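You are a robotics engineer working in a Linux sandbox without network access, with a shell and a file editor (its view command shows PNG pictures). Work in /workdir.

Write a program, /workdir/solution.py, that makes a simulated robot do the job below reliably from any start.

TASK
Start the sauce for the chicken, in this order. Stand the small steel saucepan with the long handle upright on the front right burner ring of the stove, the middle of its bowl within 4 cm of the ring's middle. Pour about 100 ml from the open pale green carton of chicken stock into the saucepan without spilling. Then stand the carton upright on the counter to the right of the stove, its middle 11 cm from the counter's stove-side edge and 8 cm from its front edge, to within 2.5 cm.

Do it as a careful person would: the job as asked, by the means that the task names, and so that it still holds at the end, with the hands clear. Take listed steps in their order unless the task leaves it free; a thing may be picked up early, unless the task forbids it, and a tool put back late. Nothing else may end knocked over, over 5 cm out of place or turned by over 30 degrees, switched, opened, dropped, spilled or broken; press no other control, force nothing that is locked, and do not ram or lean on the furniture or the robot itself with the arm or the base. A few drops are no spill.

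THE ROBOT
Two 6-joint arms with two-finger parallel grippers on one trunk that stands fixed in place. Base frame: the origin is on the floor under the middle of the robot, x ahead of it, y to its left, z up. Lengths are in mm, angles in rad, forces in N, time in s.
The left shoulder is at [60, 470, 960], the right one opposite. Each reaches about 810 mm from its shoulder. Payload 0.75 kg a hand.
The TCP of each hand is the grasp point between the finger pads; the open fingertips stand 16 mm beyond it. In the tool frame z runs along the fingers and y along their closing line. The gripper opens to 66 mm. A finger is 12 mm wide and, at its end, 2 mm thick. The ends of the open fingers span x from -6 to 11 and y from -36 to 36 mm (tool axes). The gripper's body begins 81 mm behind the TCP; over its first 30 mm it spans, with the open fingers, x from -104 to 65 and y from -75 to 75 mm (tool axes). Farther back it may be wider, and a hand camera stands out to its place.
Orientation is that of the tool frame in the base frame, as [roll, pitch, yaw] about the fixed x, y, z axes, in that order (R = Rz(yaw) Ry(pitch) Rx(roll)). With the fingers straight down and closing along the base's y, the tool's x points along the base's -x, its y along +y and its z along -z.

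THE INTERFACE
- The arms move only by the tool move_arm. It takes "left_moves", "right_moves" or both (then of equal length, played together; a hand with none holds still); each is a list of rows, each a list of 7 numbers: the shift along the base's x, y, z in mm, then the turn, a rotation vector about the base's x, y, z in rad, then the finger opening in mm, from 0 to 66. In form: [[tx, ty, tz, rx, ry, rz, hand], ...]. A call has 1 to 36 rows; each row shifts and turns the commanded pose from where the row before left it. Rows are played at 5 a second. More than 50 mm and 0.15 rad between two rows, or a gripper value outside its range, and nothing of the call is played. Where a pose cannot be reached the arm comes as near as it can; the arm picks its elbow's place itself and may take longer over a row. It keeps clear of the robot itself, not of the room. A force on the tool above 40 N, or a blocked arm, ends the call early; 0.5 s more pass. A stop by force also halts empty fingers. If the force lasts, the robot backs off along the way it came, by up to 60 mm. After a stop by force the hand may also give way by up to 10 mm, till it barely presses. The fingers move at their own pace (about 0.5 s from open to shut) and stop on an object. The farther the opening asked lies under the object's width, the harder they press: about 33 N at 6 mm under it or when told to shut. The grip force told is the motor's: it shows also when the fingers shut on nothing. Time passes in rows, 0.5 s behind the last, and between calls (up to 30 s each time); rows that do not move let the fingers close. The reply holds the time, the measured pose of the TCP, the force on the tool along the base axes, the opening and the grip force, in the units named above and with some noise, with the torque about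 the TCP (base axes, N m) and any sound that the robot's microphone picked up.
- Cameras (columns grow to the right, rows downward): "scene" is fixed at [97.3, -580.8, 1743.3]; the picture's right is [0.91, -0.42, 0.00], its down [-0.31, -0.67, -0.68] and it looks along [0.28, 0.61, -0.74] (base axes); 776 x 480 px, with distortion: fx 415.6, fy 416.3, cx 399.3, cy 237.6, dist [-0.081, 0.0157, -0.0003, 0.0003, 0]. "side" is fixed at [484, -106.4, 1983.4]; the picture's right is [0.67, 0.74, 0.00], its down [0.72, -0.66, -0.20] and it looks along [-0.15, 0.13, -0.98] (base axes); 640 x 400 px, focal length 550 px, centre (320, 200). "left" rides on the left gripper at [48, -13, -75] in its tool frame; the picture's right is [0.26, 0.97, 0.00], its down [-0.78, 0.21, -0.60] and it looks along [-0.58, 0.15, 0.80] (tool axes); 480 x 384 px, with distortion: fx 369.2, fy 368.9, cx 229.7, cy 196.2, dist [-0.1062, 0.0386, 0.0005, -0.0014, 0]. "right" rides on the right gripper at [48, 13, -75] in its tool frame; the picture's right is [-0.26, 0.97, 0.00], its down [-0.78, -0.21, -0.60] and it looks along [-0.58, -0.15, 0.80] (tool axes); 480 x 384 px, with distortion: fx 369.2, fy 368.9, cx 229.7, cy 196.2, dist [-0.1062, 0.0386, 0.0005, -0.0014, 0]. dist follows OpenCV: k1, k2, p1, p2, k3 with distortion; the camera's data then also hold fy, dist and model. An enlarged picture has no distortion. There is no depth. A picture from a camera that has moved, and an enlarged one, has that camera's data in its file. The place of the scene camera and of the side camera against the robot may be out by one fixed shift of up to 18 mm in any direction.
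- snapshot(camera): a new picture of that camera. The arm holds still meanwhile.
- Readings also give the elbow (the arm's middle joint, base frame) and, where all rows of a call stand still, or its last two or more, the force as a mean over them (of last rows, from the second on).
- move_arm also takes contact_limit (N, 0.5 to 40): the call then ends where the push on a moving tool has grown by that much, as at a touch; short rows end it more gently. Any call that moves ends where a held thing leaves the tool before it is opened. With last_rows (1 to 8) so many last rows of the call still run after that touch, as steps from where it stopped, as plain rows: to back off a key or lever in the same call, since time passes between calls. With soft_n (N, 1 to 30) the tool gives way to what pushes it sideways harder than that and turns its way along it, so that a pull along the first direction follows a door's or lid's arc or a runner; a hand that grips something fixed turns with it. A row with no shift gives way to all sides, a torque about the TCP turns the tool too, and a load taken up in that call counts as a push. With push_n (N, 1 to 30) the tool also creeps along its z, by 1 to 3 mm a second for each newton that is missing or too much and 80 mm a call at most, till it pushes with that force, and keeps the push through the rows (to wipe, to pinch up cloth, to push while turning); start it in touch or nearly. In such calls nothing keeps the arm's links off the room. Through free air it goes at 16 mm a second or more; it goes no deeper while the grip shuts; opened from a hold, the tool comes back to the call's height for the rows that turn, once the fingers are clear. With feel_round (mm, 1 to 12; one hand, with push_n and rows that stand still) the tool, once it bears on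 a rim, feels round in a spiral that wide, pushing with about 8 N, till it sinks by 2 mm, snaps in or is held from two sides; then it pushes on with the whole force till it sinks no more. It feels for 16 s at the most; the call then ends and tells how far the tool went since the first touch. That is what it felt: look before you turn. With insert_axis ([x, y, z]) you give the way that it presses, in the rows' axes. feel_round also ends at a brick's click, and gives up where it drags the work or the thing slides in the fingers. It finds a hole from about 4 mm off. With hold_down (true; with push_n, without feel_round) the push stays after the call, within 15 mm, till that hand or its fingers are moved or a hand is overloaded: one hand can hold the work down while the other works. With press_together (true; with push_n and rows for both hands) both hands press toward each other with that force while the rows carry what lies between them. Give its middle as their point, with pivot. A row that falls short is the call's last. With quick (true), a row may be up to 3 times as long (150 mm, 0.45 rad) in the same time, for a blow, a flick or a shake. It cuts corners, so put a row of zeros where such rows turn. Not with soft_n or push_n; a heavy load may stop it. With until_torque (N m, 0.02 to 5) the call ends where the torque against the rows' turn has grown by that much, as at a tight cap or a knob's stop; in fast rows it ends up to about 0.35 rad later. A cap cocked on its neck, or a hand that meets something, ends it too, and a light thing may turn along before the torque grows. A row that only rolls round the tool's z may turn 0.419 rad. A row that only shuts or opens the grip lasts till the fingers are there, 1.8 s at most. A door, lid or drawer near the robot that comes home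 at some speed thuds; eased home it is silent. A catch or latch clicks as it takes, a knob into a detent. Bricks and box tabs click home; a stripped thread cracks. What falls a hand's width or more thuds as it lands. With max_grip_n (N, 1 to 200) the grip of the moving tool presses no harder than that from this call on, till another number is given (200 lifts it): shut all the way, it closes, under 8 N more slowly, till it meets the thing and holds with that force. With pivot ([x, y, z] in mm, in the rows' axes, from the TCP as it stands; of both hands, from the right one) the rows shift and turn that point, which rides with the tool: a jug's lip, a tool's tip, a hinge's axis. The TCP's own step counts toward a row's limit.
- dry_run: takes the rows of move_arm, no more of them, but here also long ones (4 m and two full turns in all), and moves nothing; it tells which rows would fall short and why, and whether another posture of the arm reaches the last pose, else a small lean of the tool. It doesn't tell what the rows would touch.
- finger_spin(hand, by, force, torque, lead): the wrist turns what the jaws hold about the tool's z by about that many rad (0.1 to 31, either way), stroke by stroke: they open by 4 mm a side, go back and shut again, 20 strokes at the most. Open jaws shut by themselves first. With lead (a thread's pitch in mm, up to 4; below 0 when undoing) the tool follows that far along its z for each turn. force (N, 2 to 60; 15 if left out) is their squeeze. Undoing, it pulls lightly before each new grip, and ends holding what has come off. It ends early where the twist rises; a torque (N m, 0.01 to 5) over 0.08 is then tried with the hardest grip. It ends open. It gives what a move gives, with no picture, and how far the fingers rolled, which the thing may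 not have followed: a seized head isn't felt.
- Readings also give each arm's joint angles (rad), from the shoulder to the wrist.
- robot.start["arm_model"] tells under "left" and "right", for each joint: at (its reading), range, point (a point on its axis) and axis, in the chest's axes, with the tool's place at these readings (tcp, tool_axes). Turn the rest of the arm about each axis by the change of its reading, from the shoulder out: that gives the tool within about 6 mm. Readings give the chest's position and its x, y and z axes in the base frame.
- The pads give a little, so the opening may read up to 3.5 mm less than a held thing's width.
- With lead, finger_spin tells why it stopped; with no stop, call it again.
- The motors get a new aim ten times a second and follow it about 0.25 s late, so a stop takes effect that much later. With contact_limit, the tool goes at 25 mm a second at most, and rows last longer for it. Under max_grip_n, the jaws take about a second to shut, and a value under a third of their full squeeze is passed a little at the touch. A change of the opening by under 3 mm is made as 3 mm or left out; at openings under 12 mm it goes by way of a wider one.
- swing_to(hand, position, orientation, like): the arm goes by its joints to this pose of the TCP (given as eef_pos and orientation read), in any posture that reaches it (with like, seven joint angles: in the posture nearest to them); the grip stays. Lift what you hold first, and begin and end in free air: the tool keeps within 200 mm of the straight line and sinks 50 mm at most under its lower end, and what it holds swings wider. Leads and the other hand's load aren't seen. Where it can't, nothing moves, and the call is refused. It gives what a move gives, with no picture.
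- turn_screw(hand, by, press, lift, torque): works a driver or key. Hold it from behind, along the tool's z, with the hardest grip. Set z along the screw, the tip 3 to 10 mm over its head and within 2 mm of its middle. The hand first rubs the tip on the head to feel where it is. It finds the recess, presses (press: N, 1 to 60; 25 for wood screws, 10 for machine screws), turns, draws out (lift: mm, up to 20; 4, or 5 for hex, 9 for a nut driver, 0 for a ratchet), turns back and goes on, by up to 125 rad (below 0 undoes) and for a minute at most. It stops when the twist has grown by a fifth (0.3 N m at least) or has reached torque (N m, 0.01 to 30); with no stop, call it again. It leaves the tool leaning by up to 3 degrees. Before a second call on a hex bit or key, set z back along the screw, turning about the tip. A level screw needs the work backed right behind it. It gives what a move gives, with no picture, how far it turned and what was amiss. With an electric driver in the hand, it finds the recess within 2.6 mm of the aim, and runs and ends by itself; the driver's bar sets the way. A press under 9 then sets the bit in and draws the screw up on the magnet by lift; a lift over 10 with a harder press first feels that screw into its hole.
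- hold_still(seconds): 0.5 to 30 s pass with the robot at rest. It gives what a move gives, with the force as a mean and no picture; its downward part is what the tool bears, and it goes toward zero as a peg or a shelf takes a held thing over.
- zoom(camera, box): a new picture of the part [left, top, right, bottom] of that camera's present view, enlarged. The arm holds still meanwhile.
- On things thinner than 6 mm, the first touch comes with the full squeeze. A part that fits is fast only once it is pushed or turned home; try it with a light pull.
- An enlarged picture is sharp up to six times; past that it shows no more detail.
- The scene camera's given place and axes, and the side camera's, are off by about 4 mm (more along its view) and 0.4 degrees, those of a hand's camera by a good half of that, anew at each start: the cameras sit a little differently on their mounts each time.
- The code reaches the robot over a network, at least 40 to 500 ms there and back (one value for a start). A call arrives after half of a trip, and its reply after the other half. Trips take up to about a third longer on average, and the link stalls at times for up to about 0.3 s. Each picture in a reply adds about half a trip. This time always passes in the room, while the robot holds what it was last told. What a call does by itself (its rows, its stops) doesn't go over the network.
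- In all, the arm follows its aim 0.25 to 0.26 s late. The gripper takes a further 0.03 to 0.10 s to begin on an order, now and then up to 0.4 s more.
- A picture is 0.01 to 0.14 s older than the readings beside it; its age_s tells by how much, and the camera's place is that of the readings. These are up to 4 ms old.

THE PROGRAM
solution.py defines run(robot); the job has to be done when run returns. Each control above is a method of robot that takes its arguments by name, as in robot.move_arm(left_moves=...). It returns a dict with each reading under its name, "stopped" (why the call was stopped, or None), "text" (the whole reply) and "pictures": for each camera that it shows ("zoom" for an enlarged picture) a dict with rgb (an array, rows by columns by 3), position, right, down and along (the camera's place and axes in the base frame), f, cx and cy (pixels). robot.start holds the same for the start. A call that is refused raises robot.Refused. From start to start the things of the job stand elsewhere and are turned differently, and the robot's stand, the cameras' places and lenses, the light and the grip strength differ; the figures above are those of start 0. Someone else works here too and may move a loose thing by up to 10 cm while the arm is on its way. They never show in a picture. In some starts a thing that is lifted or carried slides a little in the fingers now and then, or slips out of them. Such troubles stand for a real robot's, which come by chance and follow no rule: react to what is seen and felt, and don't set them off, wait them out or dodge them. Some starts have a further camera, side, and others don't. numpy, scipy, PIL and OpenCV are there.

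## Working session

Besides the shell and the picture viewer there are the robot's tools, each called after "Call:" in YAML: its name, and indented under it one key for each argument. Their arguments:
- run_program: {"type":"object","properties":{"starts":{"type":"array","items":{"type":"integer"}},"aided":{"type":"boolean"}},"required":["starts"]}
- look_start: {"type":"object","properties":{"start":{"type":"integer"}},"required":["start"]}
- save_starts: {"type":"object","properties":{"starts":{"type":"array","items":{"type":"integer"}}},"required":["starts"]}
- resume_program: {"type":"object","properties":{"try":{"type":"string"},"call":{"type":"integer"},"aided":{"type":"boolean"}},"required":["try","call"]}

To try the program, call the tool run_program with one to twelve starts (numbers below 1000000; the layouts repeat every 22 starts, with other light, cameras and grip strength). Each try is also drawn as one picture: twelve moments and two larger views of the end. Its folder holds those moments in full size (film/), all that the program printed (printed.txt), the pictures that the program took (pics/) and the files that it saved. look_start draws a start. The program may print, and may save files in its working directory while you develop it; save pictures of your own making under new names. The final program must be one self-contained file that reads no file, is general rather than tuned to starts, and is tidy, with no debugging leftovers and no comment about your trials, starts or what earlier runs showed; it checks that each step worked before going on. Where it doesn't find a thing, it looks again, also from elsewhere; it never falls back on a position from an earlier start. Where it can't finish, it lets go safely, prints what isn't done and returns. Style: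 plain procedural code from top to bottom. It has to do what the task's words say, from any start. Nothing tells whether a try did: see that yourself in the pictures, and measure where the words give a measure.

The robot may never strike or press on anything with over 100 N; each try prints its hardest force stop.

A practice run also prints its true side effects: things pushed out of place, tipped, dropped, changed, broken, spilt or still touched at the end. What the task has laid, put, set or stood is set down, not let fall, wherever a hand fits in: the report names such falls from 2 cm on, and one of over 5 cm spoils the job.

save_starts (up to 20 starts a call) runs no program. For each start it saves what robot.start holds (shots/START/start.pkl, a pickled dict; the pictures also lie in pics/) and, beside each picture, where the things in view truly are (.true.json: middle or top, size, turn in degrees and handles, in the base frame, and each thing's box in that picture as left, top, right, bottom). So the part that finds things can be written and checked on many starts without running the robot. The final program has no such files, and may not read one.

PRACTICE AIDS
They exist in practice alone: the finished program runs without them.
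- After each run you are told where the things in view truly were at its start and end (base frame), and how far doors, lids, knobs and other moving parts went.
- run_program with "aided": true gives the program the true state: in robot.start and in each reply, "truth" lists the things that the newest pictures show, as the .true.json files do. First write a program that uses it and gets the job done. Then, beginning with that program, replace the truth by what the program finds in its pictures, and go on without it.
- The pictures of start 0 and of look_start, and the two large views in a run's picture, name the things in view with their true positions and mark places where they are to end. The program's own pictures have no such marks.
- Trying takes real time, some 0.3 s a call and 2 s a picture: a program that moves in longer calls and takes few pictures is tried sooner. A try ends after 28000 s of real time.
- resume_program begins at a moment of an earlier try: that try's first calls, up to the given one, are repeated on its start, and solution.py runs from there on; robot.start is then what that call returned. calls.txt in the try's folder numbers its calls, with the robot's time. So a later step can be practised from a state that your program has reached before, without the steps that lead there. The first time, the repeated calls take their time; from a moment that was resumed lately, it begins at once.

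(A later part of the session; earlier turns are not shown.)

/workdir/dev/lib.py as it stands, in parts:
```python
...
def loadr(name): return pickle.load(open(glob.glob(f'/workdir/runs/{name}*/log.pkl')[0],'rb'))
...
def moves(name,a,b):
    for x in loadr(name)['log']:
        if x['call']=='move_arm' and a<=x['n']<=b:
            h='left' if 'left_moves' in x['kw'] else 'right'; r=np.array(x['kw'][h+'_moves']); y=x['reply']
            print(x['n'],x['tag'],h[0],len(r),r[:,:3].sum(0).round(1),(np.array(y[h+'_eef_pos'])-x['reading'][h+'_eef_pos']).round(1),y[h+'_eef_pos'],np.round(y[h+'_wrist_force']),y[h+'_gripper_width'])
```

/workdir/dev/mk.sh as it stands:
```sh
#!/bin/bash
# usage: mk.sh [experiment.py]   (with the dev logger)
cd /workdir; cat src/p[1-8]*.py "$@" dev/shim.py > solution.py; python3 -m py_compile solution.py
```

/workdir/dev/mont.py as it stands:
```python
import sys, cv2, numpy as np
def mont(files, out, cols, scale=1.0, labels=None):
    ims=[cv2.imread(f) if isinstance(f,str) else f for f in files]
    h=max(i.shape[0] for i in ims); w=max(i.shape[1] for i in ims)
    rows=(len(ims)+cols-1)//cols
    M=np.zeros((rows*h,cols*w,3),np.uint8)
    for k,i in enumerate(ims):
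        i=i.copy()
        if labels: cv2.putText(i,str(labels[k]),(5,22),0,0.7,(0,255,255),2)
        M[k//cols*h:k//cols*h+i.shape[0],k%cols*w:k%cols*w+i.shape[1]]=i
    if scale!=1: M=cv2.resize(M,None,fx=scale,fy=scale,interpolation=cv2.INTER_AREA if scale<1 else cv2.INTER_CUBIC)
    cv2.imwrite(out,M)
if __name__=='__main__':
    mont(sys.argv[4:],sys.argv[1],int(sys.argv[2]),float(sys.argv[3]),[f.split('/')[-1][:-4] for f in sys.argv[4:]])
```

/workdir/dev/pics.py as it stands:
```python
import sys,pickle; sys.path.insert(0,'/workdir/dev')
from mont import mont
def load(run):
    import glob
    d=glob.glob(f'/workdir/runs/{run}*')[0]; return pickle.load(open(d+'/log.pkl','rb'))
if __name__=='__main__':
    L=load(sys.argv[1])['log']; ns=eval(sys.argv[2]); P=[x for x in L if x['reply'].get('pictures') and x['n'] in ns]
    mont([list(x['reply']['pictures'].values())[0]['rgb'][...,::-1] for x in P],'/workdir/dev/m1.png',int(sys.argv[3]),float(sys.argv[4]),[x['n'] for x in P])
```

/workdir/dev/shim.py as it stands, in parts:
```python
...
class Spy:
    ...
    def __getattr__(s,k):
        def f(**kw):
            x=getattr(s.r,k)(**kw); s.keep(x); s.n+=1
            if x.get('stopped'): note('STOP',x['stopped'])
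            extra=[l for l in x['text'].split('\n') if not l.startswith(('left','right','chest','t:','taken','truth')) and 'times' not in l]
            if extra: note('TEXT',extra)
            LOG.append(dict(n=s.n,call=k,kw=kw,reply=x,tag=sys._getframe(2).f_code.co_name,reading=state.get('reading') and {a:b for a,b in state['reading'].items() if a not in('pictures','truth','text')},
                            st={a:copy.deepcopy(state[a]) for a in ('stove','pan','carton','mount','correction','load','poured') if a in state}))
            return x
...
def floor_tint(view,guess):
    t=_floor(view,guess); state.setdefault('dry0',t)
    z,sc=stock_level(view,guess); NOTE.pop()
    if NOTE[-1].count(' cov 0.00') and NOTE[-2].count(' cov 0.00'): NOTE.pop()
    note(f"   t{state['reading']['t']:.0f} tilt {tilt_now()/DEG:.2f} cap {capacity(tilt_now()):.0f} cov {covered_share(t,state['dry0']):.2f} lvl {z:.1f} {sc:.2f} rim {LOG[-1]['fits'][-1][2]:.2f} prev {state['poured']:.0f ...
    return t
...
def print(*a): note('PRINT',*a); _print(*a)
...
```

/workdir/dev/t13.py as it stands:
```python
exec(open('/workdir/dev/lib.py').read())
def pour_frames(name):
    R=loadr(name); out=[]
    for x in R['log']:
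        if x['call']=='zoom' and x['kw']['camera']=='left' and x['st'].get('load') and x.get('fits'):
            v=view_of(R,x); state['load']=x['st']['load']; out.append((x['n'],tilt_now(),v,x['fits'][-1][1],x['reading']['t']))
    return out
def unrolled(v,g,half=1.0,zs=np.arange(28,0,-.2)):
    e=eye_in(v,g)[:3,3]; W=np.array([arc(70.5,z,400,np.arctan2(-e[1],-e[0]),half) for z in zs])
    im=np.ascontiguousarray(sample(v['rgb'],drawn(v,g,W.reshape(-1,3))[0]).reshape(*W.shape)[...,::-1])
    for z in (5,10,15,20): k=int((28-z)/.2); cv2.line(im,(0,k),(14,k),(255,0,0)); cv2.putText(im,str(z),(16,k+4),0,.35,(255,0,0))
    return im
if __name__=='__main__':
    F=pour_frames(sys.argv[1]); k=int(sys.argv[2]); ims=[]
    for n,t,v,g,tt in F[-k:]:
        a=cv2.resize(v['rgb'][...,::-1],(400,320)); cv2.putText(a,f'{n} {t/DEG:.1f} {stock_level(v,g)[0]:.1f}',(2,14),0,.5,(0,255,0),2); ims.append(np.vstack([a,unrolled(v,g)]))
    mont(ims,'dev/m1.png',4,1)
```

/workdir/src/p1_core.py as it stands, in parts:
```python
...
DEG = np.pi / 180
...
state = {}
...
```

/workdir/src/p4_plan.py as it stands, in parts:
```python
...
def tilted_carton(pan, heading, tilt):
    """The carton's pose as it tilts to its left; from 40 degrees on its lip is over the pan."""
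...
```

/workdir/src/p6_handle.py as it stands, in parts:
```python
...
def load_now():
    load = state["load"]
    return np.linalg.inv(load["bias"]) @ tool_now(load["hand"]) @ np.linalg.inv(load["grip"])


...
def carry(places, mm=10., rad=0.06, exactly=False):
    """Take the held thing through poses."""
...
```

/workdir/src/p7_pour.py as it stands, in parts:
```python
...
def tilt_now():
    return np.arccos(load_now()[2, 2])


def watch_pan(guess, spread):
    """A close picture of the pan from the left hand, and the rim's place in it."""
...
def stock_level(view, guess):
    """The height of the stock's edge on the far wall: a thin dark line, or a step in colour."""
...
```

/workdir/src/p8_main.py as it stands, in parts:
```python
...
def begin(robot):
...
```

View /workdir/runs/015_start8/film.png

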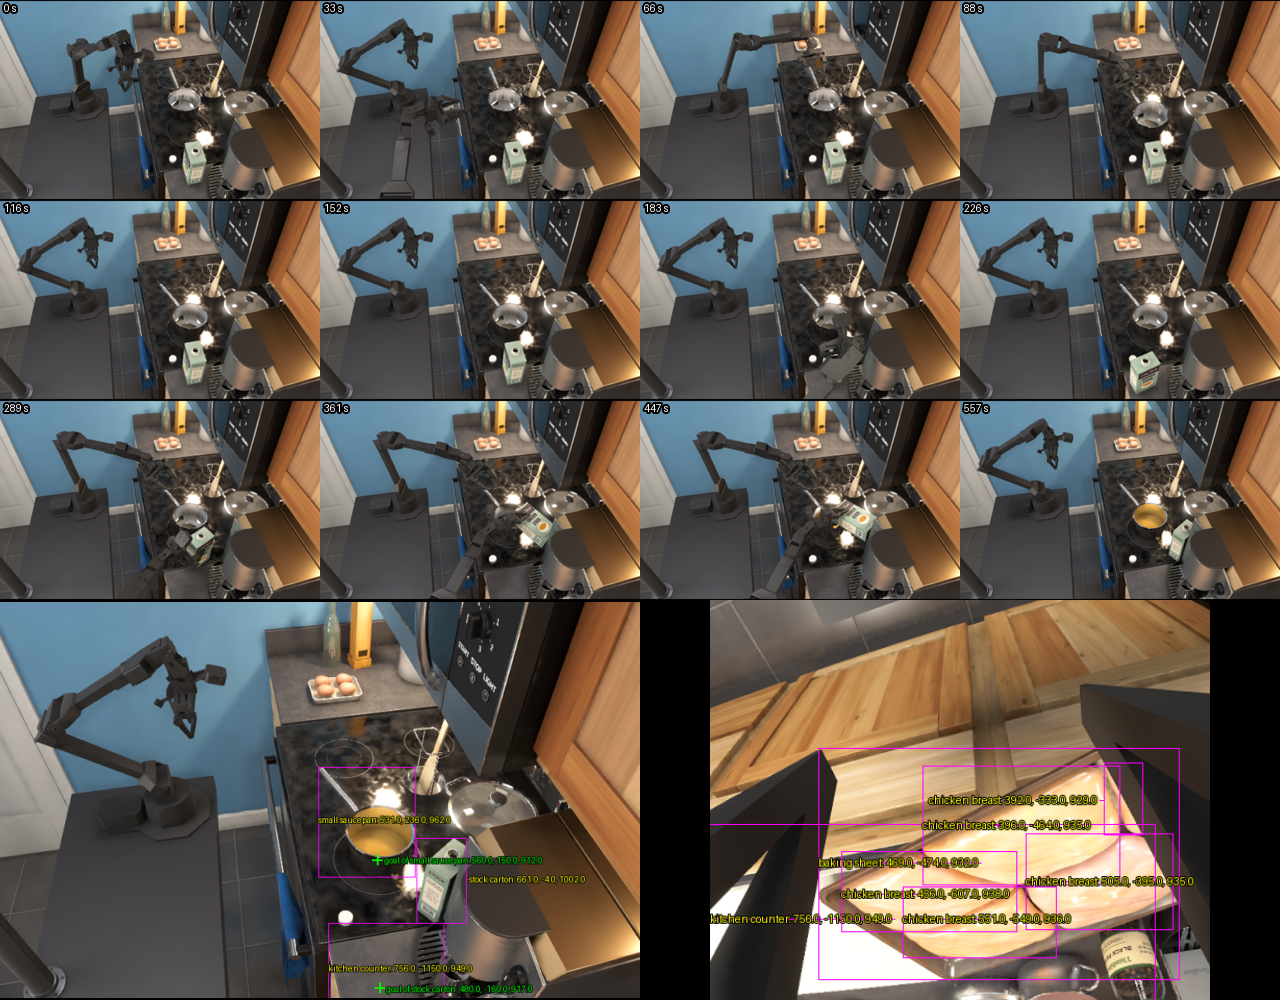

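```bash
cd /workdir; export OMP_NUM_THREADS=1; cat > dev/t15.py <<'E'
exec(open('/workdir/dev/lib.py').read())
R=loadr('015_start8')
for x in R['log']:
    if x['call']=='move_arm' and (187<=x['n']<=215 or 280<=x['n']<=320) and 'right_moves' in x['kw']:
        r=np.array(x['kw']['right_moves']); y=x['reply']
        if not np.abs(r[:,:6]).sum(): continue
        state.update(reading=y,load=x['st']['load'])
        if state['load'] is None: continue
        L=load_now(); S=x['st']['stove']
        print(x['n'],len(r),r[:,:3].sum(0).round(0),(np.array(y['right_eef_pos'])-x['reading']['right_eef_pos']).round(0),'base',(L[:3,3]-S[:3,3]).round(),'t%.0f'%(tilt_now()/DEG),np.round(y['right_wrist_force']),np.round(y['right_joint angles'],2)[[1,3,4,5,6]])
E
python3 dev/t15.py; cut -c1-150 runs/015_start3/notes.txt | grep -v "mark 0"; cut -c1-150 runs/015_start9/notes.txt| grep -v "mark 0"
```

```text
188 4 [ 5.  5. 27.] [ 2.  6. 10.] base [ -94. -262.    9.] t2 [-4. -6.  0.] [ 0.18  1.92 -1.67  0.64  1.99]
189 5 [24. 17. 17.] [24. 17. 23.] base [ -67. -241.   33.] t1 [-12. -12.  -2.] [ 0.21  1.81 -1.7   0.56  1.97]
190 4 [21. 19. -6.] [20. 20. -5.] base [ -48. -222.   27.] t0 [-12. -12.  -2.] [ 0.29  1.71 -1.68  0.49  1.9 ]
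191 4 [22. 18. -0.] [22. 17. -2.] base [ -27. -204.   25.] t0 [-13. -12.  -0.] [ 0.36  1.61 -1.67  0.41  1.86]
192 4 [22. 19.  2.] [22. 20. -2.] base [  -5. -183.   24.] t0 [-13. -12.   0.] [ 0.44  1.48 -1.6   0.35  1.75]
193 4 [21. 18.  3.] [23. 19.  4.] base [  16. -163.   28.] t0 [-11.  -9.   1.] [ 0.53  1.32 -1.35  0.29  1.48]
194 4 [19. 18. -1.] [20. 16. -3.] base [  36. -147.   24.] t0 [-14. -15.   2.] [ 0.62  1.18 -1.11  0.24  1.21]
195 4 [20. 20.  3.] [19. 23.  2.] base [  56. -123.   26.] t0 [-15. -20.  -3.] [ 0.73  0.97 -0.68  0.25  0.74]
196 3 [17. 11.  1.] [18. 10.  0.] base [  73. -113.   26.] t0 [-21. -24.  -6.] [ 0.83  0.79 -0.38  0.3   0.43]
198 4 [-2.  3.  8.] [1. 2. 8.] base [  80. -119.   35.] t5 [-20. -25.  -5.] [ 0.84  0.74 -0.42  0.35  0.38]
199 4 [-5.  4.  3.] [-4.  4.  5.] base [  85. -127.   42.] t14 [-20. -26.  -5.] [ 0.85  0.71 -0.58  0.4   0.39]
200 4 [-3.  2.  4.] [-4.  2.  3.] base [  89. -135.   49.] t22 [-18. -25.  -4.] [ 0.86  0.7  -0.73  0.44  0.41]
201 4 [-4.  6.  5.] [-4.  7.  5.] base [  92. -139.   60.] t30 [-18. -26.  -4.] [ 0.88  0.64 -0.8   0.48  0.32]
202 4 [-6.  8.  4.] [-5.  8.  4.] base [  94. -141.   72.] t38 [-18. -28.  -4.] [ 0.92  0.58 -0.9   0.55  0.29]
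203 3 [-6.  7.  3.] [-7.  7.  2.] base [  92. -140.   81.] t44 [-17. -26.  -3.] [ 0.93  0.56 -0.97  0.57  0.25]
205 4 [-0.  2.  2.] [1. 3. 2.] base [  96. -142.   89.] t48 [-17. -26.  -2.] [ 0.97  0.48 -0.99  0.61  0.18]
208 4 [-1. -1.  0.] [  0.  -1. -16.] base [  98. -147.   79.] t52 [11. 16. -2.] [ 0.98  0.52 -1.05  0.61  0.18]
211 4 [-2. -0. 17.] [-1. -0. 18.] base [ 101. -149.  101.] t55 [10. 14. -1.] [ 0.98  0.49 -1.08  0.62  0.14]
214 4 [-0. -1. -1.] [-1. -0.  1.] base [ 102. -152.  108.] t60 [12. 16. -2.] [ 0.98  0.5  -1.14  0.62  0.12]
280 2 [-1.  0.  9.] [-0.  0. 12.] base [ 111. -165.  180.] t92 [-13. -19.  -4.] [ 0.99  0.53 -1.49  0.63 -0.1 ]
285 1 [-0.  0. -4.] [  0.   0. -10.] base [ 111. -165.  171.] t92 [12. 17. -2.] [ 1.    0.55 -1.53  0.63 -0.05]
288 1 [-0. -0.  7.] [-0. -0. 12.] base [ 111. -164.  184.] t93 [-13. -17.  -4.] [ 0.99  0.52 -1.5   0.63 -0.12]
291 1 [-0.  0. -4.] [ 0.  0. -2.] base [ 111. -164.  183.] t93 [ 8. 10. -0.] [ 0.99  0.53 -1.52  0.63 -0.09]
294 1 [-0.  0. -0.] [ 0.  0. -5.] base [ 110. -164.  180.] t94 [12. 16. -1.] [ 0.99  0.55 -1.56  0.63 -0.08]
297 1 [-0.  0.  6.] [-0.  0.  7.] base [ 110. -164.  187.] t95 [-11. -14.  -4.] [ 0.99  0.53 -1.53  0.63 -0.12]
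300 1 [ 0.  0. -1.] [0. 0. 1.] base [ 110. -164.  190.] t95 [11. 14. -1.] [ 0.99  0.53 -1.54  0.63 -0.11]
303 4 [  2.  -2. -21.] [  0.  -2. -16.] base [ 108. -166.  144.] t80 [-10. -15.  -3.] [ 0.99  0.53 -1.4   0.65  0.03]
304 4 [ 2.  0. -4.] [ 2.  2. -9.] base [ 104. -156.  108.] t64 [-11. -16.  -5.] [ 0.99  0.5  -1.18  0.63  0.1 ]
305 4 [-1. -1.  4.] [ 0. -0. -8.] base [  94. -144.   76.] t48 [-4. -7. -8.] [ 0.99  0.48 -0.99  0.63  0.2 ]
306 4 [ 10. -17.   4.] [ 6. -4. -9.] base [  93. -141.   57.] t40 [-14. -19.  -2.] [ 0.98  0.51 -0.91  0.6   0.25]
307 1 [ 0.  0. -4.] [-0.  0. -8.] base [  93. -141.   50.] t41 [11. 16. -0.] [ 0.98  0.53 -0.94  0.59  0.28]
308 1 [ 0.  0. -4.] [  0.   0. -11.] base [  92. -142.   38.] t41 [15. 20. -2.] [ 0.98  0.56 -0.96  0.58  0.31]
309 1 [ 0.  0. -4.] [0. 0. 0.] base [  93. -141.   39.] t41 [ 7. 11. -1.] [ 0.98  0.56 -0.98  0.58  0.32]
310 1 [ 0.  0. -4.] [ 0.  0. -0.] base [  93. -140.   38.] t41 [12. 15. -1.] [ 0.98  0.57 -0.99  0.57  0.34]
311 1 [ 0.  0. -4.] [ 0.  0. -3.] base [  94. -140.   36.] t41 [12. 17.  0.] [ 0.98  0.58 -1.01  0.56  0.36]
312 1 [ 0.  0. -4.] [-0.  0. -1.] base [  94. -140.   35.] t42 [13. 20.  0.] [ 0.98  0.58 -1.03  0.56  0.36]
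313 1 [ 0.  0. -4.] [-1.  0. -1.] base [  95. -140.   35.] t42 [14. 23.  1.] [ 0.97  0.61 -1.06  0.54  0.39]
314 1 [ 0.  0. -4.] [ 0. -0. -0.] base [  95. -140.   35.] t42 [ 9. 17.  3.] [ 0.97  0.61 -1.08  0.54  0.4 ]
315 1 [ 0.  0. -4.] [-1.  0. -1.] base [  95. -140.   35.] t43 [14. 21.  3.] [ 0.97  0.63 -1.11  0.53  0.43]
0    calibrate_right_camera right finger at [ 1.5  0.3 -1.1] -0.0 [-0.3 -0.1  0.2] sh 0.73
5    fit_stove scene ring err [ 3.8 -9.1 -6.9] -0.0 [ 0.1 -0.2  0.2] sh 0.66 mark 2.20
8    take_bearings right ring err [-3.4  3.4 -5. ] -0.0 [ 1.2 -1.8 -0.6] sh 0.90
12    take_bearings right ring err [ 2.  -6.5  5.7] -0.0 [-0.4  1.9 -0.3] sh 0.68
14 STOVE [ 509.3 -101.6] [ 510. -100.]
16    fit_pan scene pan err [-1.4 -8.7  5.8] 0.1 [-0.1  0.   0. ] sh 0.82 mark 1.64
16 FOUND pan [-49.4 196. ] 93 true [-48.6 203.1]
18    fit_carton scene carton err [ 0.1  1.8 -1.9] -0.5 [-0. -0.  0.] sh 0.90 mark 1.50
18 FOUND carton [ -47.2 -227.6] 90 true [ -48. -231.]
18 TAKE pan left cost 0.1 [-0.7  0.  -0.7] [125.    0.  177.6] [-0.7  0.  -0.7] to yaw 110
25    line_up left pan err [-1.7  4.1 -5.5] 0.7 [-1.   2.1 -0.1] sh 0.81
28    line_up left pan err [-4.2  3.2 -8. ] 0.8 [-1.   2.  -0.1] sh 0.72
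32   held [124.2   0.2  68.3] 14.6 bias [-2.8 11.9]
57   down from [ 1.6 -2.  29.8] to [ 2.1 -0.6  5.4] tilt 1.1
65    fit_pan scene pan err [-2.4 -4.5  5.9] 0.6 [-0.1  0.   0. ] sh 0.78 mark 1.42
65 FOUND pan [4.4 2.6] 112 true [6.1 5.6]
67    fit_carton scene carton err [ 0.1  1.8 -1.9] -0.5 [-0. -0.  0.] sh 0.90 mark 1.51
67 FOUND carton [ -47.2 -227.7] 90 true [ -48. -231.]
67 TAKE carton right cost 3.6 [ 0.2  0.  -1. ] [-10.  25. 217.] [ 0.2  0.  -1. ] to yaw -15
74    line_up right carton err [ 0.3 -2.1 -1.3] -1.1 [ 2.5 -2.   0.1] sh 0.95
79    line_up right carton err [-0.5 -1.6 -0.1] -1.4 [ 2.9 -1.8  0.2] sh 0.94
84   held [  9.7  -0.4 135. ] 56.4 bias [-0.6 -3.3]
102   down from [ -99.2 -262.4   27.6] to [-101.8 -263.6    2.7] tilt 1.3
110    fit_pan scene pan err [-2.4 -4.7  6. ] 0.6 [-0.1  0.   0. ] sh 0.79 mark 1.42
110 FOUND pan [4.4 2.5] 112 true [6.1 5.6]
112    fit_carton scene carton err [ 0.9  2.7 -2.8] -0.2 [ 0. -0. -0.] sh 0.95 mark 1.58
112 FOUND carton [-106.4 -250.7] 168 true [-108. -255.]
114 TAKE carton right cost 1.8 [ 1.   0.  -0.3] [-40.  25. 217.] [ 0.6  0.  -0.8] to yaw -12
119    line_up right carton err [ 5.6 -4.6  2.5] -1.1 [0.4 1.  0.2] sh 0.90
123    line_up right carton err [ 4.  -1.2  2.7] -1.6 [0.8 0.3 0.3] sh 0.95
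128    line_up right carton err [ 3.7 -1.4  3. ] -1.7 [0.8 0.3 0.3] sh 0.98
137   held [-12.5  -0.7 102.1] 57.0 bias [ 2.8 -4.1]
143    pour_stock left rim err [-0.8 -2.3 -0.1] 0.6 [-2.3  2.1 -0. ] sh 0.79
150    t239 tilt 44.14 cap 783 cov 0.00 lvl 7.2 0.57 rim 0.94 prev 0 lip [-21.1 -36.  201.2]
225    t343 tilt 90.47 cap 284 cov 0.04 lvl 6.0 0.18 rim 0.91 prev 0 lip [-16.9 -22.6 159.8]
227    t346 tilt 90.34 cap 287 cov 0.11 lvl 6.6 0.38 rim 0.90 prev 0 lip [-16.8 -22.5 160.9]
230    t351 tilt 90.67 cap 280 cov 0.20 lvl 6.6 0.38 rim 0.94 prev 5 lip [-16.7 -22.2 163.4]
233    t358 tilt 91.71 cap 259 cov 0.90 lvl 7.0 0.40 rim 0.94 prev 10 lip [-16.6 -22.4 163.1]
236    t364 tilt 92.07 cap 252 cov 0.99 lvl 8.2 0.51 rim 0.94 prev 34 lip [-17.2 -22.2 162.1]
239    t370 tilt 93.24 cap 228 cov 0.99 lvl 5.4 0.24 rim 0.95 prev 41 lip [-17.5 -22.3 160.5]
242    t376 tilt 94.27 cap 207 cov 1.00 lvl 8.6 0.37 rim 0.96 prev 65 lip [-17.6 -21.9 159.7]
245    t382 tilt 94.78 cap 196 cov 1.00 lvl 10.4 0.45 rim 0.93 prev 86 lip [-17.1 -21.4 160.2]
272   down from [ -79.1 -310.1   27.4] to [ -77.1 -311.3   -1.4] tilt 2.1
282    fit_pan scene pan err [-2.6 -5.2  6.4] 0.6 [-0.1  0.   0. ] sh 0.86 mark 1.45
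282 FOUND pan [4.2 2. ] 112 true [6.1 5.6]
294    fit_carton right carton err [ 7.9 -6.6  3. ] -2.0 [-0.  -0.1  0.1] sh 1.00 mark 1.67
294 FOUND carton [ -74.4 -330. ] -1 true [ -83. -325.]
297 TAKE carton right cost 0.9 [ 0.6  0.  -0.8] [-40.  25. 217.] [ 0.6  0.  -0.8] to yaw -0
301    line_up right carton err [ 3.7 -2.5 -2. ] -1.6 [ 1.1 -0.8 -0.1] sh 0.89
305    line_up right carton err [ 1.9  0.6 -1. ] -1.5 [ 0.8 -1.3 -0.1] sh 0.92
308    line_up right carton err [ 1.5  0.3 -1. ] -1.5 [ 0.7 -1.3 -0.1] sh 0.93
311   held [ 10.6   0.4 135.5] 56.4 bias [-6.4  6.9]
329   down from [ -80.2 -308.2   28.1] to [ -76.  -309.1   -0.3] tilt 2.4
336    fit_pan scene pan err [-2.6 -4.9  6.2] 0.6 [-0.1  0.   0. ] sh 0.87 mark 1.48
336 FOUND pan [4.2 2.2] 112 true [6.1 5.6]
338    fit_carton scene carton err [ 0.4  2.8 -2.8] 0.5 [ 0. -0.  0.] sh 0.90 mark 1.50
338 FOUND carton [ -89.  -299.7] 2 true [ -90. -304.]
338 PRINT Done: about 96 ml are in the pan.
0    calibrate_right_camera right finger at [ 1.7  1.  -2.4] -0.0 [-0.2 -0.1  0.1] sh 0.85
4    fit_stove scene ring err [-4.9 -3.6 -1.8] -0.0 [ 0.  -0.1  0. ] sh 0.91 mark 3.05
7    take_bearings right ring err [ 0.1 -1.2  0.3] -0.0 [-0.1 -1.   0. ] sh 0.95
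12    take_bearings right ring err [ 0.9 -7.8 -1.4] 0.0 [ 0.3 -0.2 -0.1] sh 0.54
15 STOVE [510.5  45.5] [510.  50.]
17    fit_pan scene pan err [ 1.1 -3.3 10.5] -0.3 [ 0.1  0.  -0. ] sh 0.84 mark 1.68
17 FOUND pan [-40.3 227.1] -86 true [-40.9 225.8]
22    fit_carton scene carton err [ 0.4 -5.5 -1.4] -0.1 [-0.  0. -0.] sh 0.76 mark 1.27
22 FOUND carton [ -48.1 -232. ] 90 true [ -48. -231.]
22 TAKE pan left cost 1.7 [ 0.3  0.2 -0.9] [125.    0.  177.6] [ 0.3  0.2 -0.9] to yaw 170
29    line_up left pan err [-6.1  2.4 -7. ] 2.8 [ 0.5 -0.6 -0.7] sh 0.64
34    line_up left pan err [-5.2  1.5 -3.4] 3.3 [ 1.1 -1.1 -0.8] sh 0.70
39   held [125.6  -0.3  72.8] 11.1 bias [-6.3  4.7]
69   down from [-0.9 -0.7 26.8] to [ -2.5  -9.3 -39.7] tilt 1.5
76    fit_pan scene pan err [-3.8  2.2  5.9] 1.0 [0.1 0.  0. ] sh 0.58 mark 1.17
79 FOUND pan [ 23.6 -11.4] 172 true [ 28.  -18.1]
88    fit_carton right carton err [ 5.9 -7.   0.4] -2.2 [ 0.2 -0.3  0. ] sh 0.95 mark 1.59
88 FOUND carton [ -42.6 -233.5] 88 true [ -48. -231.]
90 TAKE pan left cost 0.2 [-0.7  0.  -0.7] [125.    0.  177.6] [-0.7  0.  -0.7] to yaw 110
97    line_up left pan err [ 0.8 13.8  2.9] 1.0 [ 3.3 -1.1 -0.3] sh 0.87
102    line_up left pan err [ 1.4 13.8  4.1] 2.2 [ 3.6 -1.9 -0.6] sh 0.88
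107   held [125.9  -0.2  79.3] 14.0 bias [ 5.3 11.5]
132   down from [-0.4 -0.2 27.6] to [  4.6  -0.7 -12.7] tilt 1.5
139    fit_pan scene pan err [-1.3  4.3  6.3] -0.7 [0.1 0.  0. ] sh 0.81 mark 1.62
139 FOUND pan [-3.   4.7] 104 true [-1.3 -4.1]
148    fit_carton right carton err [ 6.  -6.8  0.3] -2.3 [ 0.3 -0.3  0. ] sh 0.95 mark 1.58
148 FOUND carton [ -42.5 -233.2] 88 true [ -48. -231.]
150 TAKE carton right cost 3.7 [ 0.2  0.  -1. ] [-10.  25. 217.] [ 0.2  0.  -1. ] to yaw -0
154    line_up right carton err [ 0.4 -1.6  0.9] -0.6 [ 0.3 -1.8 -0.3] sh 0.95
157    line_up right carton err [-0.1 -2.   1.1] -0.6 [ 0.4 -1.6 -0.3] sh 0.95
160   held [  9.    1.1 139.1] 56.9 bias [-6.   4.8]
183   down from [-100.3 -262.    30.6] to [ -94.5 -260.2   -0.6] tilt 1.4
190    fit_pan scene pan err [-0.7  3.8  5.6] -0.6 [0.1 0.  0. ] sh 0.73 mark 1.46
190 FOUND pan [-2.5  4.2] 104 true [-1.3 -4.1]
192    fit_carton scene carton err [ 0.5 -4.  -0.6] 0.4 [ 0. -0. -0.] sh 0.79 mark 1.32
193    fit_carton scene carton err [-0.5 21.2 -0.2] 2.1 [-0. -0. -0.] sh 0.64 mark 1.06
194    fit_carton scene carton err [ 0.4 -9.8 -3.3] 0.2 [-0.1  0.  -0. ] sh 0.78 mark 1.29
195 FOUND carton [-103.1 -254.5] 1 true [-103. -255.]
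197 TAKE carton right cost 1.8 [ 1.   0.  -0.3] [-40. -25. 217.] [ 0.6  0.  -0.8] to yaw 0
204    line_up right carton err [ 0.3 -2.3 -0.6] -0.3 [-0.3 -1.   0.1] sh 0.91
209    line_up right carton err [ 0.5 -2.  -0.9] -0.4 [-0.4 -1.   0.1] sh 0.90
218   held [-12.1  -0.9  98.6] 57.1 bias [0.  2.1]
224    pour_stock left rim err [3.7 8.7 2.9] -0.6 [ 1.3 -4.4 -0.2] sh 0.82
231    t447 tilt 44.17 cap 783 cov 0.00 lvl 7.0 0.50 rim 0.93 prev 0 lip [-11.6 -38.8 202.2]
300    t575 tilt 88.44 cap 331 cov 0.24 lvl 6.4 0.40 rim 0.94 prev 0 lip [-12.1 -25.3 160.9]
302    t579 tilt 88.36 cap 333 cov 0.48 lvl 6.4 0.45 rim 0.93 prev 0 lip [-12.3 -25.1 161.6]
305    t586 tilt 88.82 cap 322 cov 0.74 lvl 6.8 0.51 rim 0.94 prev 20 lip [-12.5 -24.8 163. ]
308    t594 tilt 89.69 cap 302 cov 0.99 lvl 8.2 0.41 rim 0.94 prev 31 lip [-12.6 -24.6 159.2]
311    t601 tilt 90.59 cap 282 cov 1.00 lvl 5.4 0.32 rim 0.95 prev 52 lip [-12.1 -25.3 162.8]
314    t609 tilt 90.77 cap 278 cov 1.00 lvl 5.4 0.20 rim 0.94 prev 72 lip [-12.  -25.2 162.5]
317    t616 tilt 91.81 cap 257 cov 0.99 lvl 9.2 0.39 rim 0.96 prev 75 lip [-11.7 -25.  161.4]
344   down from [ -80.1 -310.    26.9] to [ -78.2 -310.     4.2] tilt 1.8
354    fit_pan scene pan err [-0.9  3.8  5.6] -0.6 [0.1 0.  0. ] sh 0.83 mark 1.64
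354 FOUND pan [-2.7  4.2] 104 true [-1.3 -4.1]
357    fit_carton scene carton err [ 0.5 -4.9 -1.1] -0.2 [ 0. -0.  0.] sh 0.70 mark 1.17
359 FOUND carton [ -81.  -309.4] 2 true [ -81. -309.]
359 PRINT Done: about 96 ml are in the pan.
```

```bash
cd /workdir; export OMP_NUM_THREADS=1; cat > dev/t16.py <<'E'
exec(open('/workdir/dev/t13.py').read().split("if __name__")[0])
ims=[]
for name in sys.argv[2:]:
    F=pour_frames(name)
    for n,t,v,g,tt in F[-int(sys.argv[1]):]:
        a=cv2.resize(v['rgb'][...,::-1],(400,320))[20:280]; a=np.ascontiguousarray(a); cv2.putText(a,f'{name[4:]} {n} {t/DEG:.1f} {stock_level(v,g)[0]:.1f}',(2,14),0,.5,(0,255,0),2); ims.append(np.vstack([a,unrolled(v,g)]))
mont(ims,'dev/m1.png',int(sys.argv[1]),1)
E
python3 dev/t16.py 4 015_start3 015_start9 015_start8; python3 -c "
exec(open('/workdir/dev/lib.py').read())
moves('015_start9',37,72)"
```

```text
37 settle l 2 [ 1.1  0.1 -3. ] [-0.8  0.6 -7.5] [477.6, 153.7, 983.0] [-14.  10.  -4.] 66.0
38 settle l 2 [ 1.6 -0.3  2.2] [ 1.7 -1.   1.9] [479.3, 152.7, 984.9] [-12.   9.  -4.] 66.0
39 rest l 3 [0. 0. 0.] [ 0.4  0.  -0.1] [479.7, 152.7, 984.8] [-4.  3.  2.] 11.1
40 move l 4 [-13.7  -7.9  27. ] [-10.7  -4.9   9.6] [469.0, 147.8, 994.4] [ -4.   4. -10.] 11.1
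41 move l 5 [-26.1 -28.3  17.4] [-24.4 -28.3  14.2] [444.6, 119.5, 1008.6] [ -3.   2. -12.] 11.1
42 move l 4 [-23.4 -19.2   3.2] [-24.2 -20.7   5.7] [420.4, 98.8, 1014.3] [ -4.   4. -11.] 11.1
43 move l 4 [-18.2 -11.8  -2.5] [-18.6  -9.8   7.4] [401.8, 89.0, 1021.7] [-12.  12. -11.] 11.1
44 move l 4 [-14.6 -10.4  -9.9] [-15.1  -9.1  -4.6] [386.7, 79.9, 1017.1] [-13.  14.  -9.] 10.9
45 move l 4 [-9.4 -5.7 -5.3] [-9.4 -6.6 -4.8] [377.3, 73.3, 1012.3] [-15.  15.  -9.] 10.9
46 move l 4 [-4.2 -0.7 -0.5] [-4.2 -1.4 -0.5] [373.1, 71.9, 1011.8] [-16.  16.  -9.] 10.9
47 move l 4 [2.  0.5 0. ] [ 1.  -0.5 -0.3] [374.1, 71.4, 1011.5] [-17.  15.  -9.] 10.9
48 move l 3 [6.5 0.9 0.3] [6.  0.3 0.7] [380.1, 71.7, 1012.2] [-20.  19. -11.] 10.9
49 set_down l 1 [ 0.  0. -4.] [ 0.5 -0.7 -1.1] [380.6, 71.0, 1011.1] [ 4. -4.  5.] 10.9
50 set_down l 1 [ 0.  0. -4.] [ 0.6  0.1 -2.3] [381.2, 71.1, 1008.8] [ 4. -3.  4.] 10.9
51 set_down l 1 [ 0.  0. -4.] [-1.  -0.6 -8.5] [380.2, 70.5, 1000.3] [ 6. -6.  4.] 10.9
52 set_down l 1 [ 0.  0. -4.] [-0.1 -0.3 -4.2] [380.1, 70.2, 996.1] [ 6. -5.  4.] 10.8
53 set_down l 1 [ 0.  0. -4.] [-0.3 -0.6 -3.6] [379.8, 69.6, 992.5] [ 6. -6.  4.] 10.8
54 set_down l 1 [ 0.  0. -4.] [-0.4  0.2 -5.1] [379.4, 69.8, 987.4] [ 12. -11.  10.] 10.8
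55 set_down l 1 [ 0.  0. -4.] [-2.  -1.  -2.5] [377.4, 68.8, 984.9] [ 13. -12.  12.] 10.7
56 set_down l 1 [ 0.  0. -4.] [-0.2 -0.8 -2.7] [377.2, 68.0, 982.2] [ 10. -12.  12.] 10.5
57 set_down l 1 [ 0.  0. -4.] [-1.3 -0.7 -3. ] [375.9, 67.3, 979.2] [ 10. -12.  11.] 10.4
58 set_down l 1 [ 0.  0. -4.] [-0.2  0.3 -5.8] [375.7, 67.6, 973.4] [ 10. -12.  10.] 10.4
59 set_down l 1 [ 0.  0. -4.] [ 0.1  0.3 -3.2] [375.8, 67.9, 970.2] [  8. -11.   9.] 10.3
60 set_down l 1 [ 0.  0. -4.] [ 0.  -0.3 -3.3] [375.8, 67.6, 966.9] [ 6. -8.  8.] 10.3
61 set_down l 1 [ 0.  0. -4.] [-0.2  0.4 -5.3] [375.6, 68.0, 961.6] [ 5. -8.  6.] 10.3
62 set_down l 1 [ 0.  0. -4.] [ 0.1 -0.3 -2.4] [375.7, 67.7, 959.2] [ 6. -8.  8.] 10.3
63 set_down l 1 [ 0.  0. -4.] [ 0.6 -0.3 -1.5] [376.3, 67.4, 957.7] [ 5. -8.  9.] 10.1
64 set_down l 1 [ 0.  0. -4.] [-0.5  0.3 -4.8] [375.8, 67.7, 952.9] [ 4. -8.  7.] 10.1
65 set_down l 1 [ 0.  0. -4.] [ 0.   0.5 -3.5] [375.8, 68.2, 949.4] [ 4. -7.  6.] 10.1
66 set_down l 1 [ 0.  0. -4.] [ 0.4 -0.7 -2.4] [376.2, 67.5, 947.0] [ 3. -5.  7.] 10.1
67 set_down l 1 [ 0.  0. -4.] [ 0.6  0.  -1.7] [376.8, 67.5, 945.3] [ 4. -7. 11.] 10.1
68 set_down l 1 [ 0.  0. -4.] [ 1.3  0.1 -1.4] [378.1, 67.6, 943.9] [ 8. -9. 15.] 10.1
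69 move l 1 [0.  0.  2.1] [ 0.2  0.5 -0.3] [378.3, 68.1, 943.6] [ 8. -9. 13.] 10.1
70 rest l 3 [0. 0. 0.] [ 1.4  2.2 -3.9] [379.7, 70.3, 939.7] [ 7. -7. 10.] 65.7
71 move l 4 [-0.8 -1.3 38.2] [ 0.3 -0.2 29.5] [380.0, 70.1, 969.2] [-10.  10.  -6.] 66.0
72 move l 4 [-1.7 -2.  37.4] [-1.  -2.2 32.8] [379.0, 67.9, 1002.0] [-7.  8. -8.] 66.0
```

View /workdir/dev/m1.png

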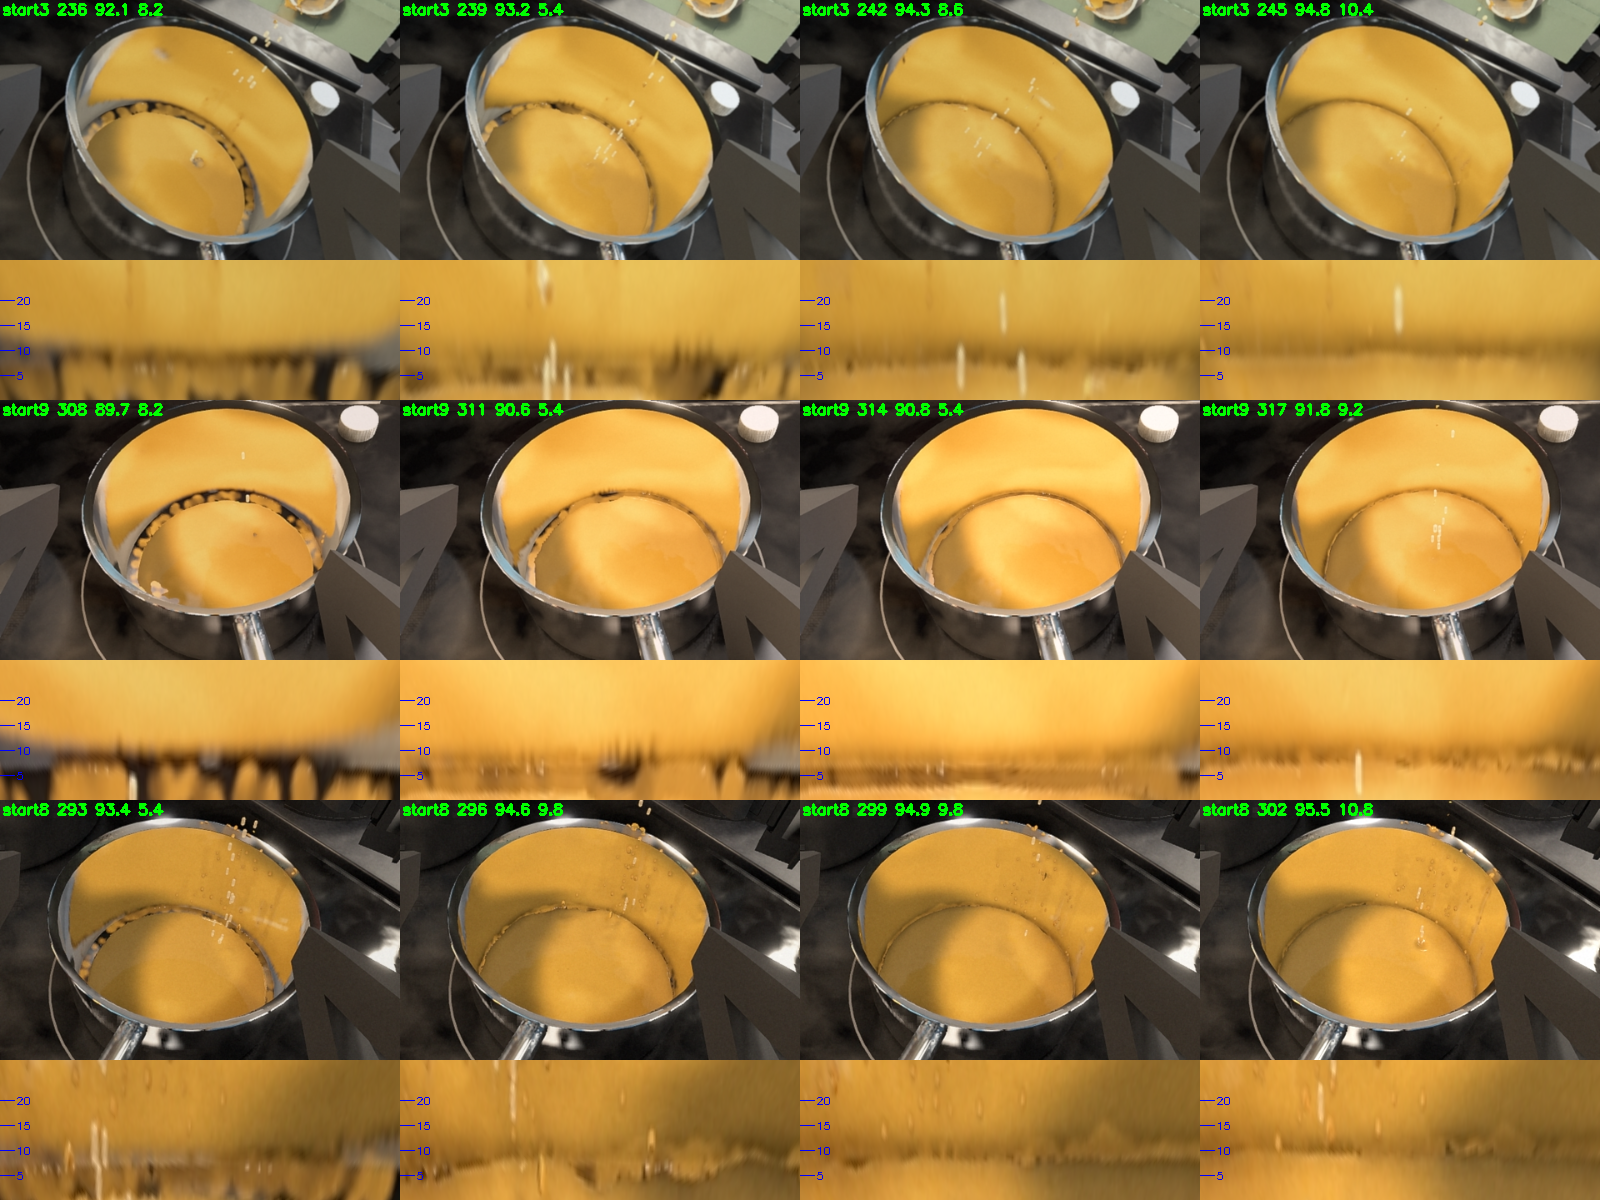

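```bash
cd /workdir; export OMP_NUM_THREADS=1; sed -n '292,302p' runs/015_start9/calls.txt | cut -c1-160; cat > dev/e8.py <<'E'
import pickle as _pk
def restore(robot,name,n):
    R=_pk.load(open(f'/workdir/runs/{name}/log.pkl','rb'))
    x=[e for e in R['log'] if e['n']==n+1][0]
    now=robot.start; robot.start=R['start']; begin(robot)
    state.update(x['st']); state['reading']=x['reading']
    if state['load']: state['grip'][state['load']['hand']]=0.
    return R
def run(robot):
    R=restore(robot,'015_start9',297)
    guess=[e for e in R['log'] if e['n']<=297 and e.get('fits')][-1]['fits'][-1][1]
    state['dry0']=None; spread=[3, 3, 2, 0, 0.01, 0.01, 0.005]
    view,guess=watch_pan(guess,spread); del state['dry0']; floor_tint(view,guess)
    pan=state['pan']; aim=tilt_now(); heading=0.
    L=load_now(); heading=np.arctan2(L[1,0],L[0,0])
    for k,step in enumerate([.5]*3+[1]*6+[2]*3+[4]*3):
        aim+=step*DEG
        carry([tilted_carton(pan, heading, aim)], mm=8., rad=0.02)
        for s in ((3,6,15) if k<9 else (20,)):
            state['reading']=robot.hold_still(seconds=s)
            view,guess=watch_pan(guess,spread); floor_tint(view,guess)
E
sed -i 's/^    if NOTE\[-1\].count(. cov 0.00.) and/    if len(NOTE)>1 and NOTE[-1].count(" cov 0.00") and/' dev/shim.py; sed -i "s/if 'times' not in l\]/XX/; s/and 'times' not in l\]/and 'times' not in l and 'stops so far' not in l and 'stopped in' not in l]/" dev/shim.py; grep -n "times\|cov 0.00" dev/shim.py; dev/mk.sh dev/e8.py
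```

```text
292 561.4 s move_arm
293 564.4 s move_arm
294 564.9 s zoom
295 566.8 s move_arm
296 569.7 s move_arm
297 570.2 s zoom
298 572.3 s move_arm
299 575.3 s move_arm
300 575.8 s zoom
301 579.1 s move_arm
302 579.6 s zoom
14:            extra=[l for l in x['text'].split('\n') if not l.startswith(('left','right','chest','t:','taken','truth')) and 'times' not in l and 'stops so far' not in l and 'stopped in' not in l]
60:    if len(NOTE)>1 and NOTE[-1].count(" cov 0.00") and NOTE[-2].count(' cov 0.00'): NOTE.pop()
```

Call:
resume_program:
  try: "015_start9"
  call: 297

```text
start 9: the program ran to its end; ended at 1002 s after 82 calls; force stops 0; side effects: stock tipped; stock is still touched; picture: runs/016_start9/film.png
truly, at the start (base frame, mm): small saucepan middle [475.0, 192.0, 962.0], turned -86.0 degrees; front right burner top [510.0, 50.0, 912.0], turned -90.0 degrees; stock carton middle [462.0, -181.0, 1002.0], turned -90.0 degrees; kitchen counter middle [706.0, -1250.0, 949.0], turned -90.0 degrees; chicken breast middle [342.0, -433.0, 929.0]; chicken breast middle [346.0, -564.0, 935.0]; chicken breast middle [455.0, -495.0, 935.0]; baking sheet middle [419.0, -574.0, 932.0], turned -72.0 degrees; hot water knob middle [579.0, -398.0, 1173.0], turned to 0.0 degrees (shut 0.0, open 90.0); grinder head middle [573.0, -477.0, 1051.0], turned to 0.0 degrees (shut 0.0, open 360.0); pepper grinder middle [573.0, -477.0, 975.0], turned -38.0 degrees; chicken breast middle [406.0, -707.0, 938.0]; steel milk jug middle [552.0, -316.0, 998.0], turned -85.0 degrees; chicken breast middle [501.0, -649.0, 936.0]; drip grid middle [567.0, -299.0, 955.0], turned -90.0 degrees; espresso power button middle [589.0, -199.0, 1182.0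], slid to -0.0 (shut 0.0, open 2.0)
truly, at the end (base frame, mm): small saucepan middle [487.0, 127.0, 962.0], turned 105.0 degrees; front right burner top [510.0, 50.0, 912.0], turned -90.0 degrees; stock carton middle [496.0, -43.0, 1120.0], turned -178.0 degrees; kitchen counter middle [706.0, -1250.0, 949.0], turned -90.0 degrees; coffee button middle [589.0, -199.0, 1132.0], slid to -0.0 (shut 0.0, open 2.0); espresso power button middle [589.0, -199.0, 1182.0], slid to -0.0 (shut 0.0, open 2.0); carton cap middle [400.0, -100.0, 918.0], turned -90.0 degrees; wooden spatula middle [714.0, 250.0, 1082.0], turned -90.0 degrees; upright spoon rest middle [690.0, 250.0, 999.0], turned -90.0 degrees; steel milk jug middle [552.0, -316.0, 998.0], turned -85.0 degrees; glass pot lid middle [775.0, 40.0, 1048.0], turned -90.0 degrees; drip grid middle [567.0, -299.0, 955.0], turned -90.0 degrees; drip tray middle [567.0, -299.0, 934.0], turned -90.0 degrees; steel pot middle [775.0, 40.0, 970.0], turned -70.0 degrees; microwave start button middle [587.0, -15.0, 1464.0], slid to -0.0 (shut 0.0, open 2.0); microwave stop button middle [587.0, -63.0, 1464.0], slid to -0.0 (shut 0.0, open 2.0)
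truly, parts that move: hot water knob turns from 0 (shut) to 90 (open) degrees: 0 at the start, 0 to 0 on the way, 0 at the end; grinder head turns from 0 (shut) to 360 (open) degrees: 0 at the start, 0 to 0 on the way, 0 at the end; espresso power button slides from 0 (shut) to 2 (open) mm: -0 at the start, -0 to -0 on the way, -0 at the end; coffee button slides from 0 (shut) to 2 (open) mm: -0 at the start, -0 to -0 on the way, -0 at the end; microwave stop button slides from 0 (shut) to 2 (open) mm: -0 at the start, -0 to -0 on the way, -0 at the end; microwave start button slides from 0 (shut) to 2 (open) mm: -0 at the start, -0 to -0 on the way, -0 at the end; stove light button slides from 0 (shut) to 2 (open) mm: -0 at the start, -0 to -0 on the way, -0 at the end; microwave time dial turns from 0 (shut) to 300 (open) degrees: 0 at the start, 0 to 0 on the way, 0 at the end
```

```bash
cd /workdir; export OMP_NUM_THREADS=1; cut -c1-70 runs/016_start9/notes.txt; cat > dev/t17.py <<'E'
exec(open('/workdir/dev/t13.py').read().split("if __name__")[0])
R=loadr(sys.argv[1]); R['start']=loadr('015_start9')['start']
loadr=lambda n:R
F=pour_frames(''); ims=[]
for n,t,v,g,tt in F[7:]:
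    a=unrolled(v,g,zs=np.arange(28,-4,-.2)); cv2.putText(a,f'{n} {t/DEG:.1f} t{tt:.0f}',(100,14),0,.5,(0,0,0),1); ims.append(a)
mont(ims[:24],'dev/m1.png',3,1)
E
python3 dev/t17.py 016_start9
```

```text
1    t570 tilt 87.19 cap 361 cov 0.00 lvl 6.8 0.36 rim 0.93 prev 0 lip
4    t577 tilt 87.55 cap 353 cov 0.01 lvl 6.6 0.40 rim 0.95 prev 0 lip
6    t585 tilt 87.33 cap 358 cov 0.10 lvl 6.4 0.54 rim 0.94 prev 0 lip
8    t603 tilt 87.28 cap 359 cov 0.17 lvl 6.6 0.54 rim 0.93 prev 0 lip
11    t609 tilt 88.27 cap 335 cov 0.30 lvl 6.6 0.34 rim 0.90 prev 0 li
13    t617 tilt 88.27 cap 335 cov 0.54 lvl 6.6 0.39 rim 0.92 prev 0 li
15    t634 tilt 88.31 cap 334 cov 0.21 lvl 6.6 0.37 rim 0.93 prev 0 li
18    t641 tilt 88.76 cap 324 cov 0.57 lvl 6.6 0.55 rim 0.93 prev 0 li
20    t649 tilt 88.67 cap 326 cov 0.76 lvl 6.8 0.55 rim 0.92 prev 0 li
22    t666 tilt 88.69 cap 325 cov 0.52 lvl 6.6 0.40 rim 0.94 prev 0 li
25    t673 tilt 89.72 cap 301 cov 0.99 lvl 6.8 0.48 rim 0.95 prev 0 li
27    t681 tilt 89.67 cap 302 cov 0.99 lvl 6.6 0.41 rim 0.95 prev 0 li
29    t698 tilt 89.61 cap 303 cov 0.96 lvl 6.4 0.38 rim 0.96 prev 0 li
32    t705 tilt 90.56 cap 283 cov 0.99 lvl 5.4 0.23 rim 0.96 prev 0 li
34    t713 tilt 90.50 cap 284 cov 1.00 lvl 5.4 0.32 rim 0.96 prev 0 li
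36    t730 tilt 90.54 cap 283 cov 1.00 lvl 5.4 0.52 rim 0.95 prev 0 li
39    t737 tilt 91.34 cap 267 cov 1.00 lvl 8.2 0.20 rim 0.96 prev 0 li
41    t745 tilt 91.45 cap 265 cov 1.00 lvl 10.0 0.17 rim 0.96 prev 0 l
43    t762 tilt 91.93 cap 255 cov 1.00 lvl 10.8 0.17 rim 0.96 prev 0 l
46    t769 tilt 92.40 cap 245 cov 0.99 lvl 10.8 0.42 rim 0.96 prev 0 l
48    t777 tilt 92.71 cap 239 cov 1.00 lvl 5.4 0.20 rim 0.97 prev 0 li
50    t794 tilt 92.82 cap 236 cov 1.00 lvl 11.8 0.21 rim 0.95 prev 0 l
53    t800 tilt 93.51 cap 222 cov 1.00 lvl 12.2 0.39 rim 0.95 prev 0 l
55    t809 tilt 93.42 cap 224 cov 1.00 lvl 13.0 0.18 rim 0.94 prev 0 l
57    t826 tilt 93.46 cap 223 cov 1.00 lvl 12.8 0.22 rim 0.95 prev 0 l
60    t833 tilt 94.87 cap 194 cov 0.99 lvl 15.6 0.71 rim 0.93 prev 0 l
62    t841 tilt 94.83 cap 195 cov 1.00 lvl 14.8 0.23 rim 0.94 prev 0 l
64    t858 tilt 94.96 cap 193 cov 1.00 lvl 14.8 0.23 rim 0.94 prev 0 l
67    t882 tilt 96.81 cap 155 cov 1.00 lvl 17.2 0.26 rim 0.95 prev 0 l
70    t905 tilt 98.42 cap 125 cov 1.00 lvl 18.6 0.27 rim 0.96 prev 0 l
73    t929 tilt 100.82 cap 97 cov 1.00 lvl 19.6 0.28 rim 0.95 prev 0 l
76    t953 tilt 104.26 cap 73 cov 1.00 lvl 20.6 0.24 rim 0.95 prev 0 l
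79    t977 tilt 108.50 cap 56 cov 1.00 lvl 20.8 0.24 rim 0.96 prev 0 l
82    t1001 tilt 112.54 cap 46 cov 1.00 lvl 21.2 0.24 rim 0.96 prev 0 
```

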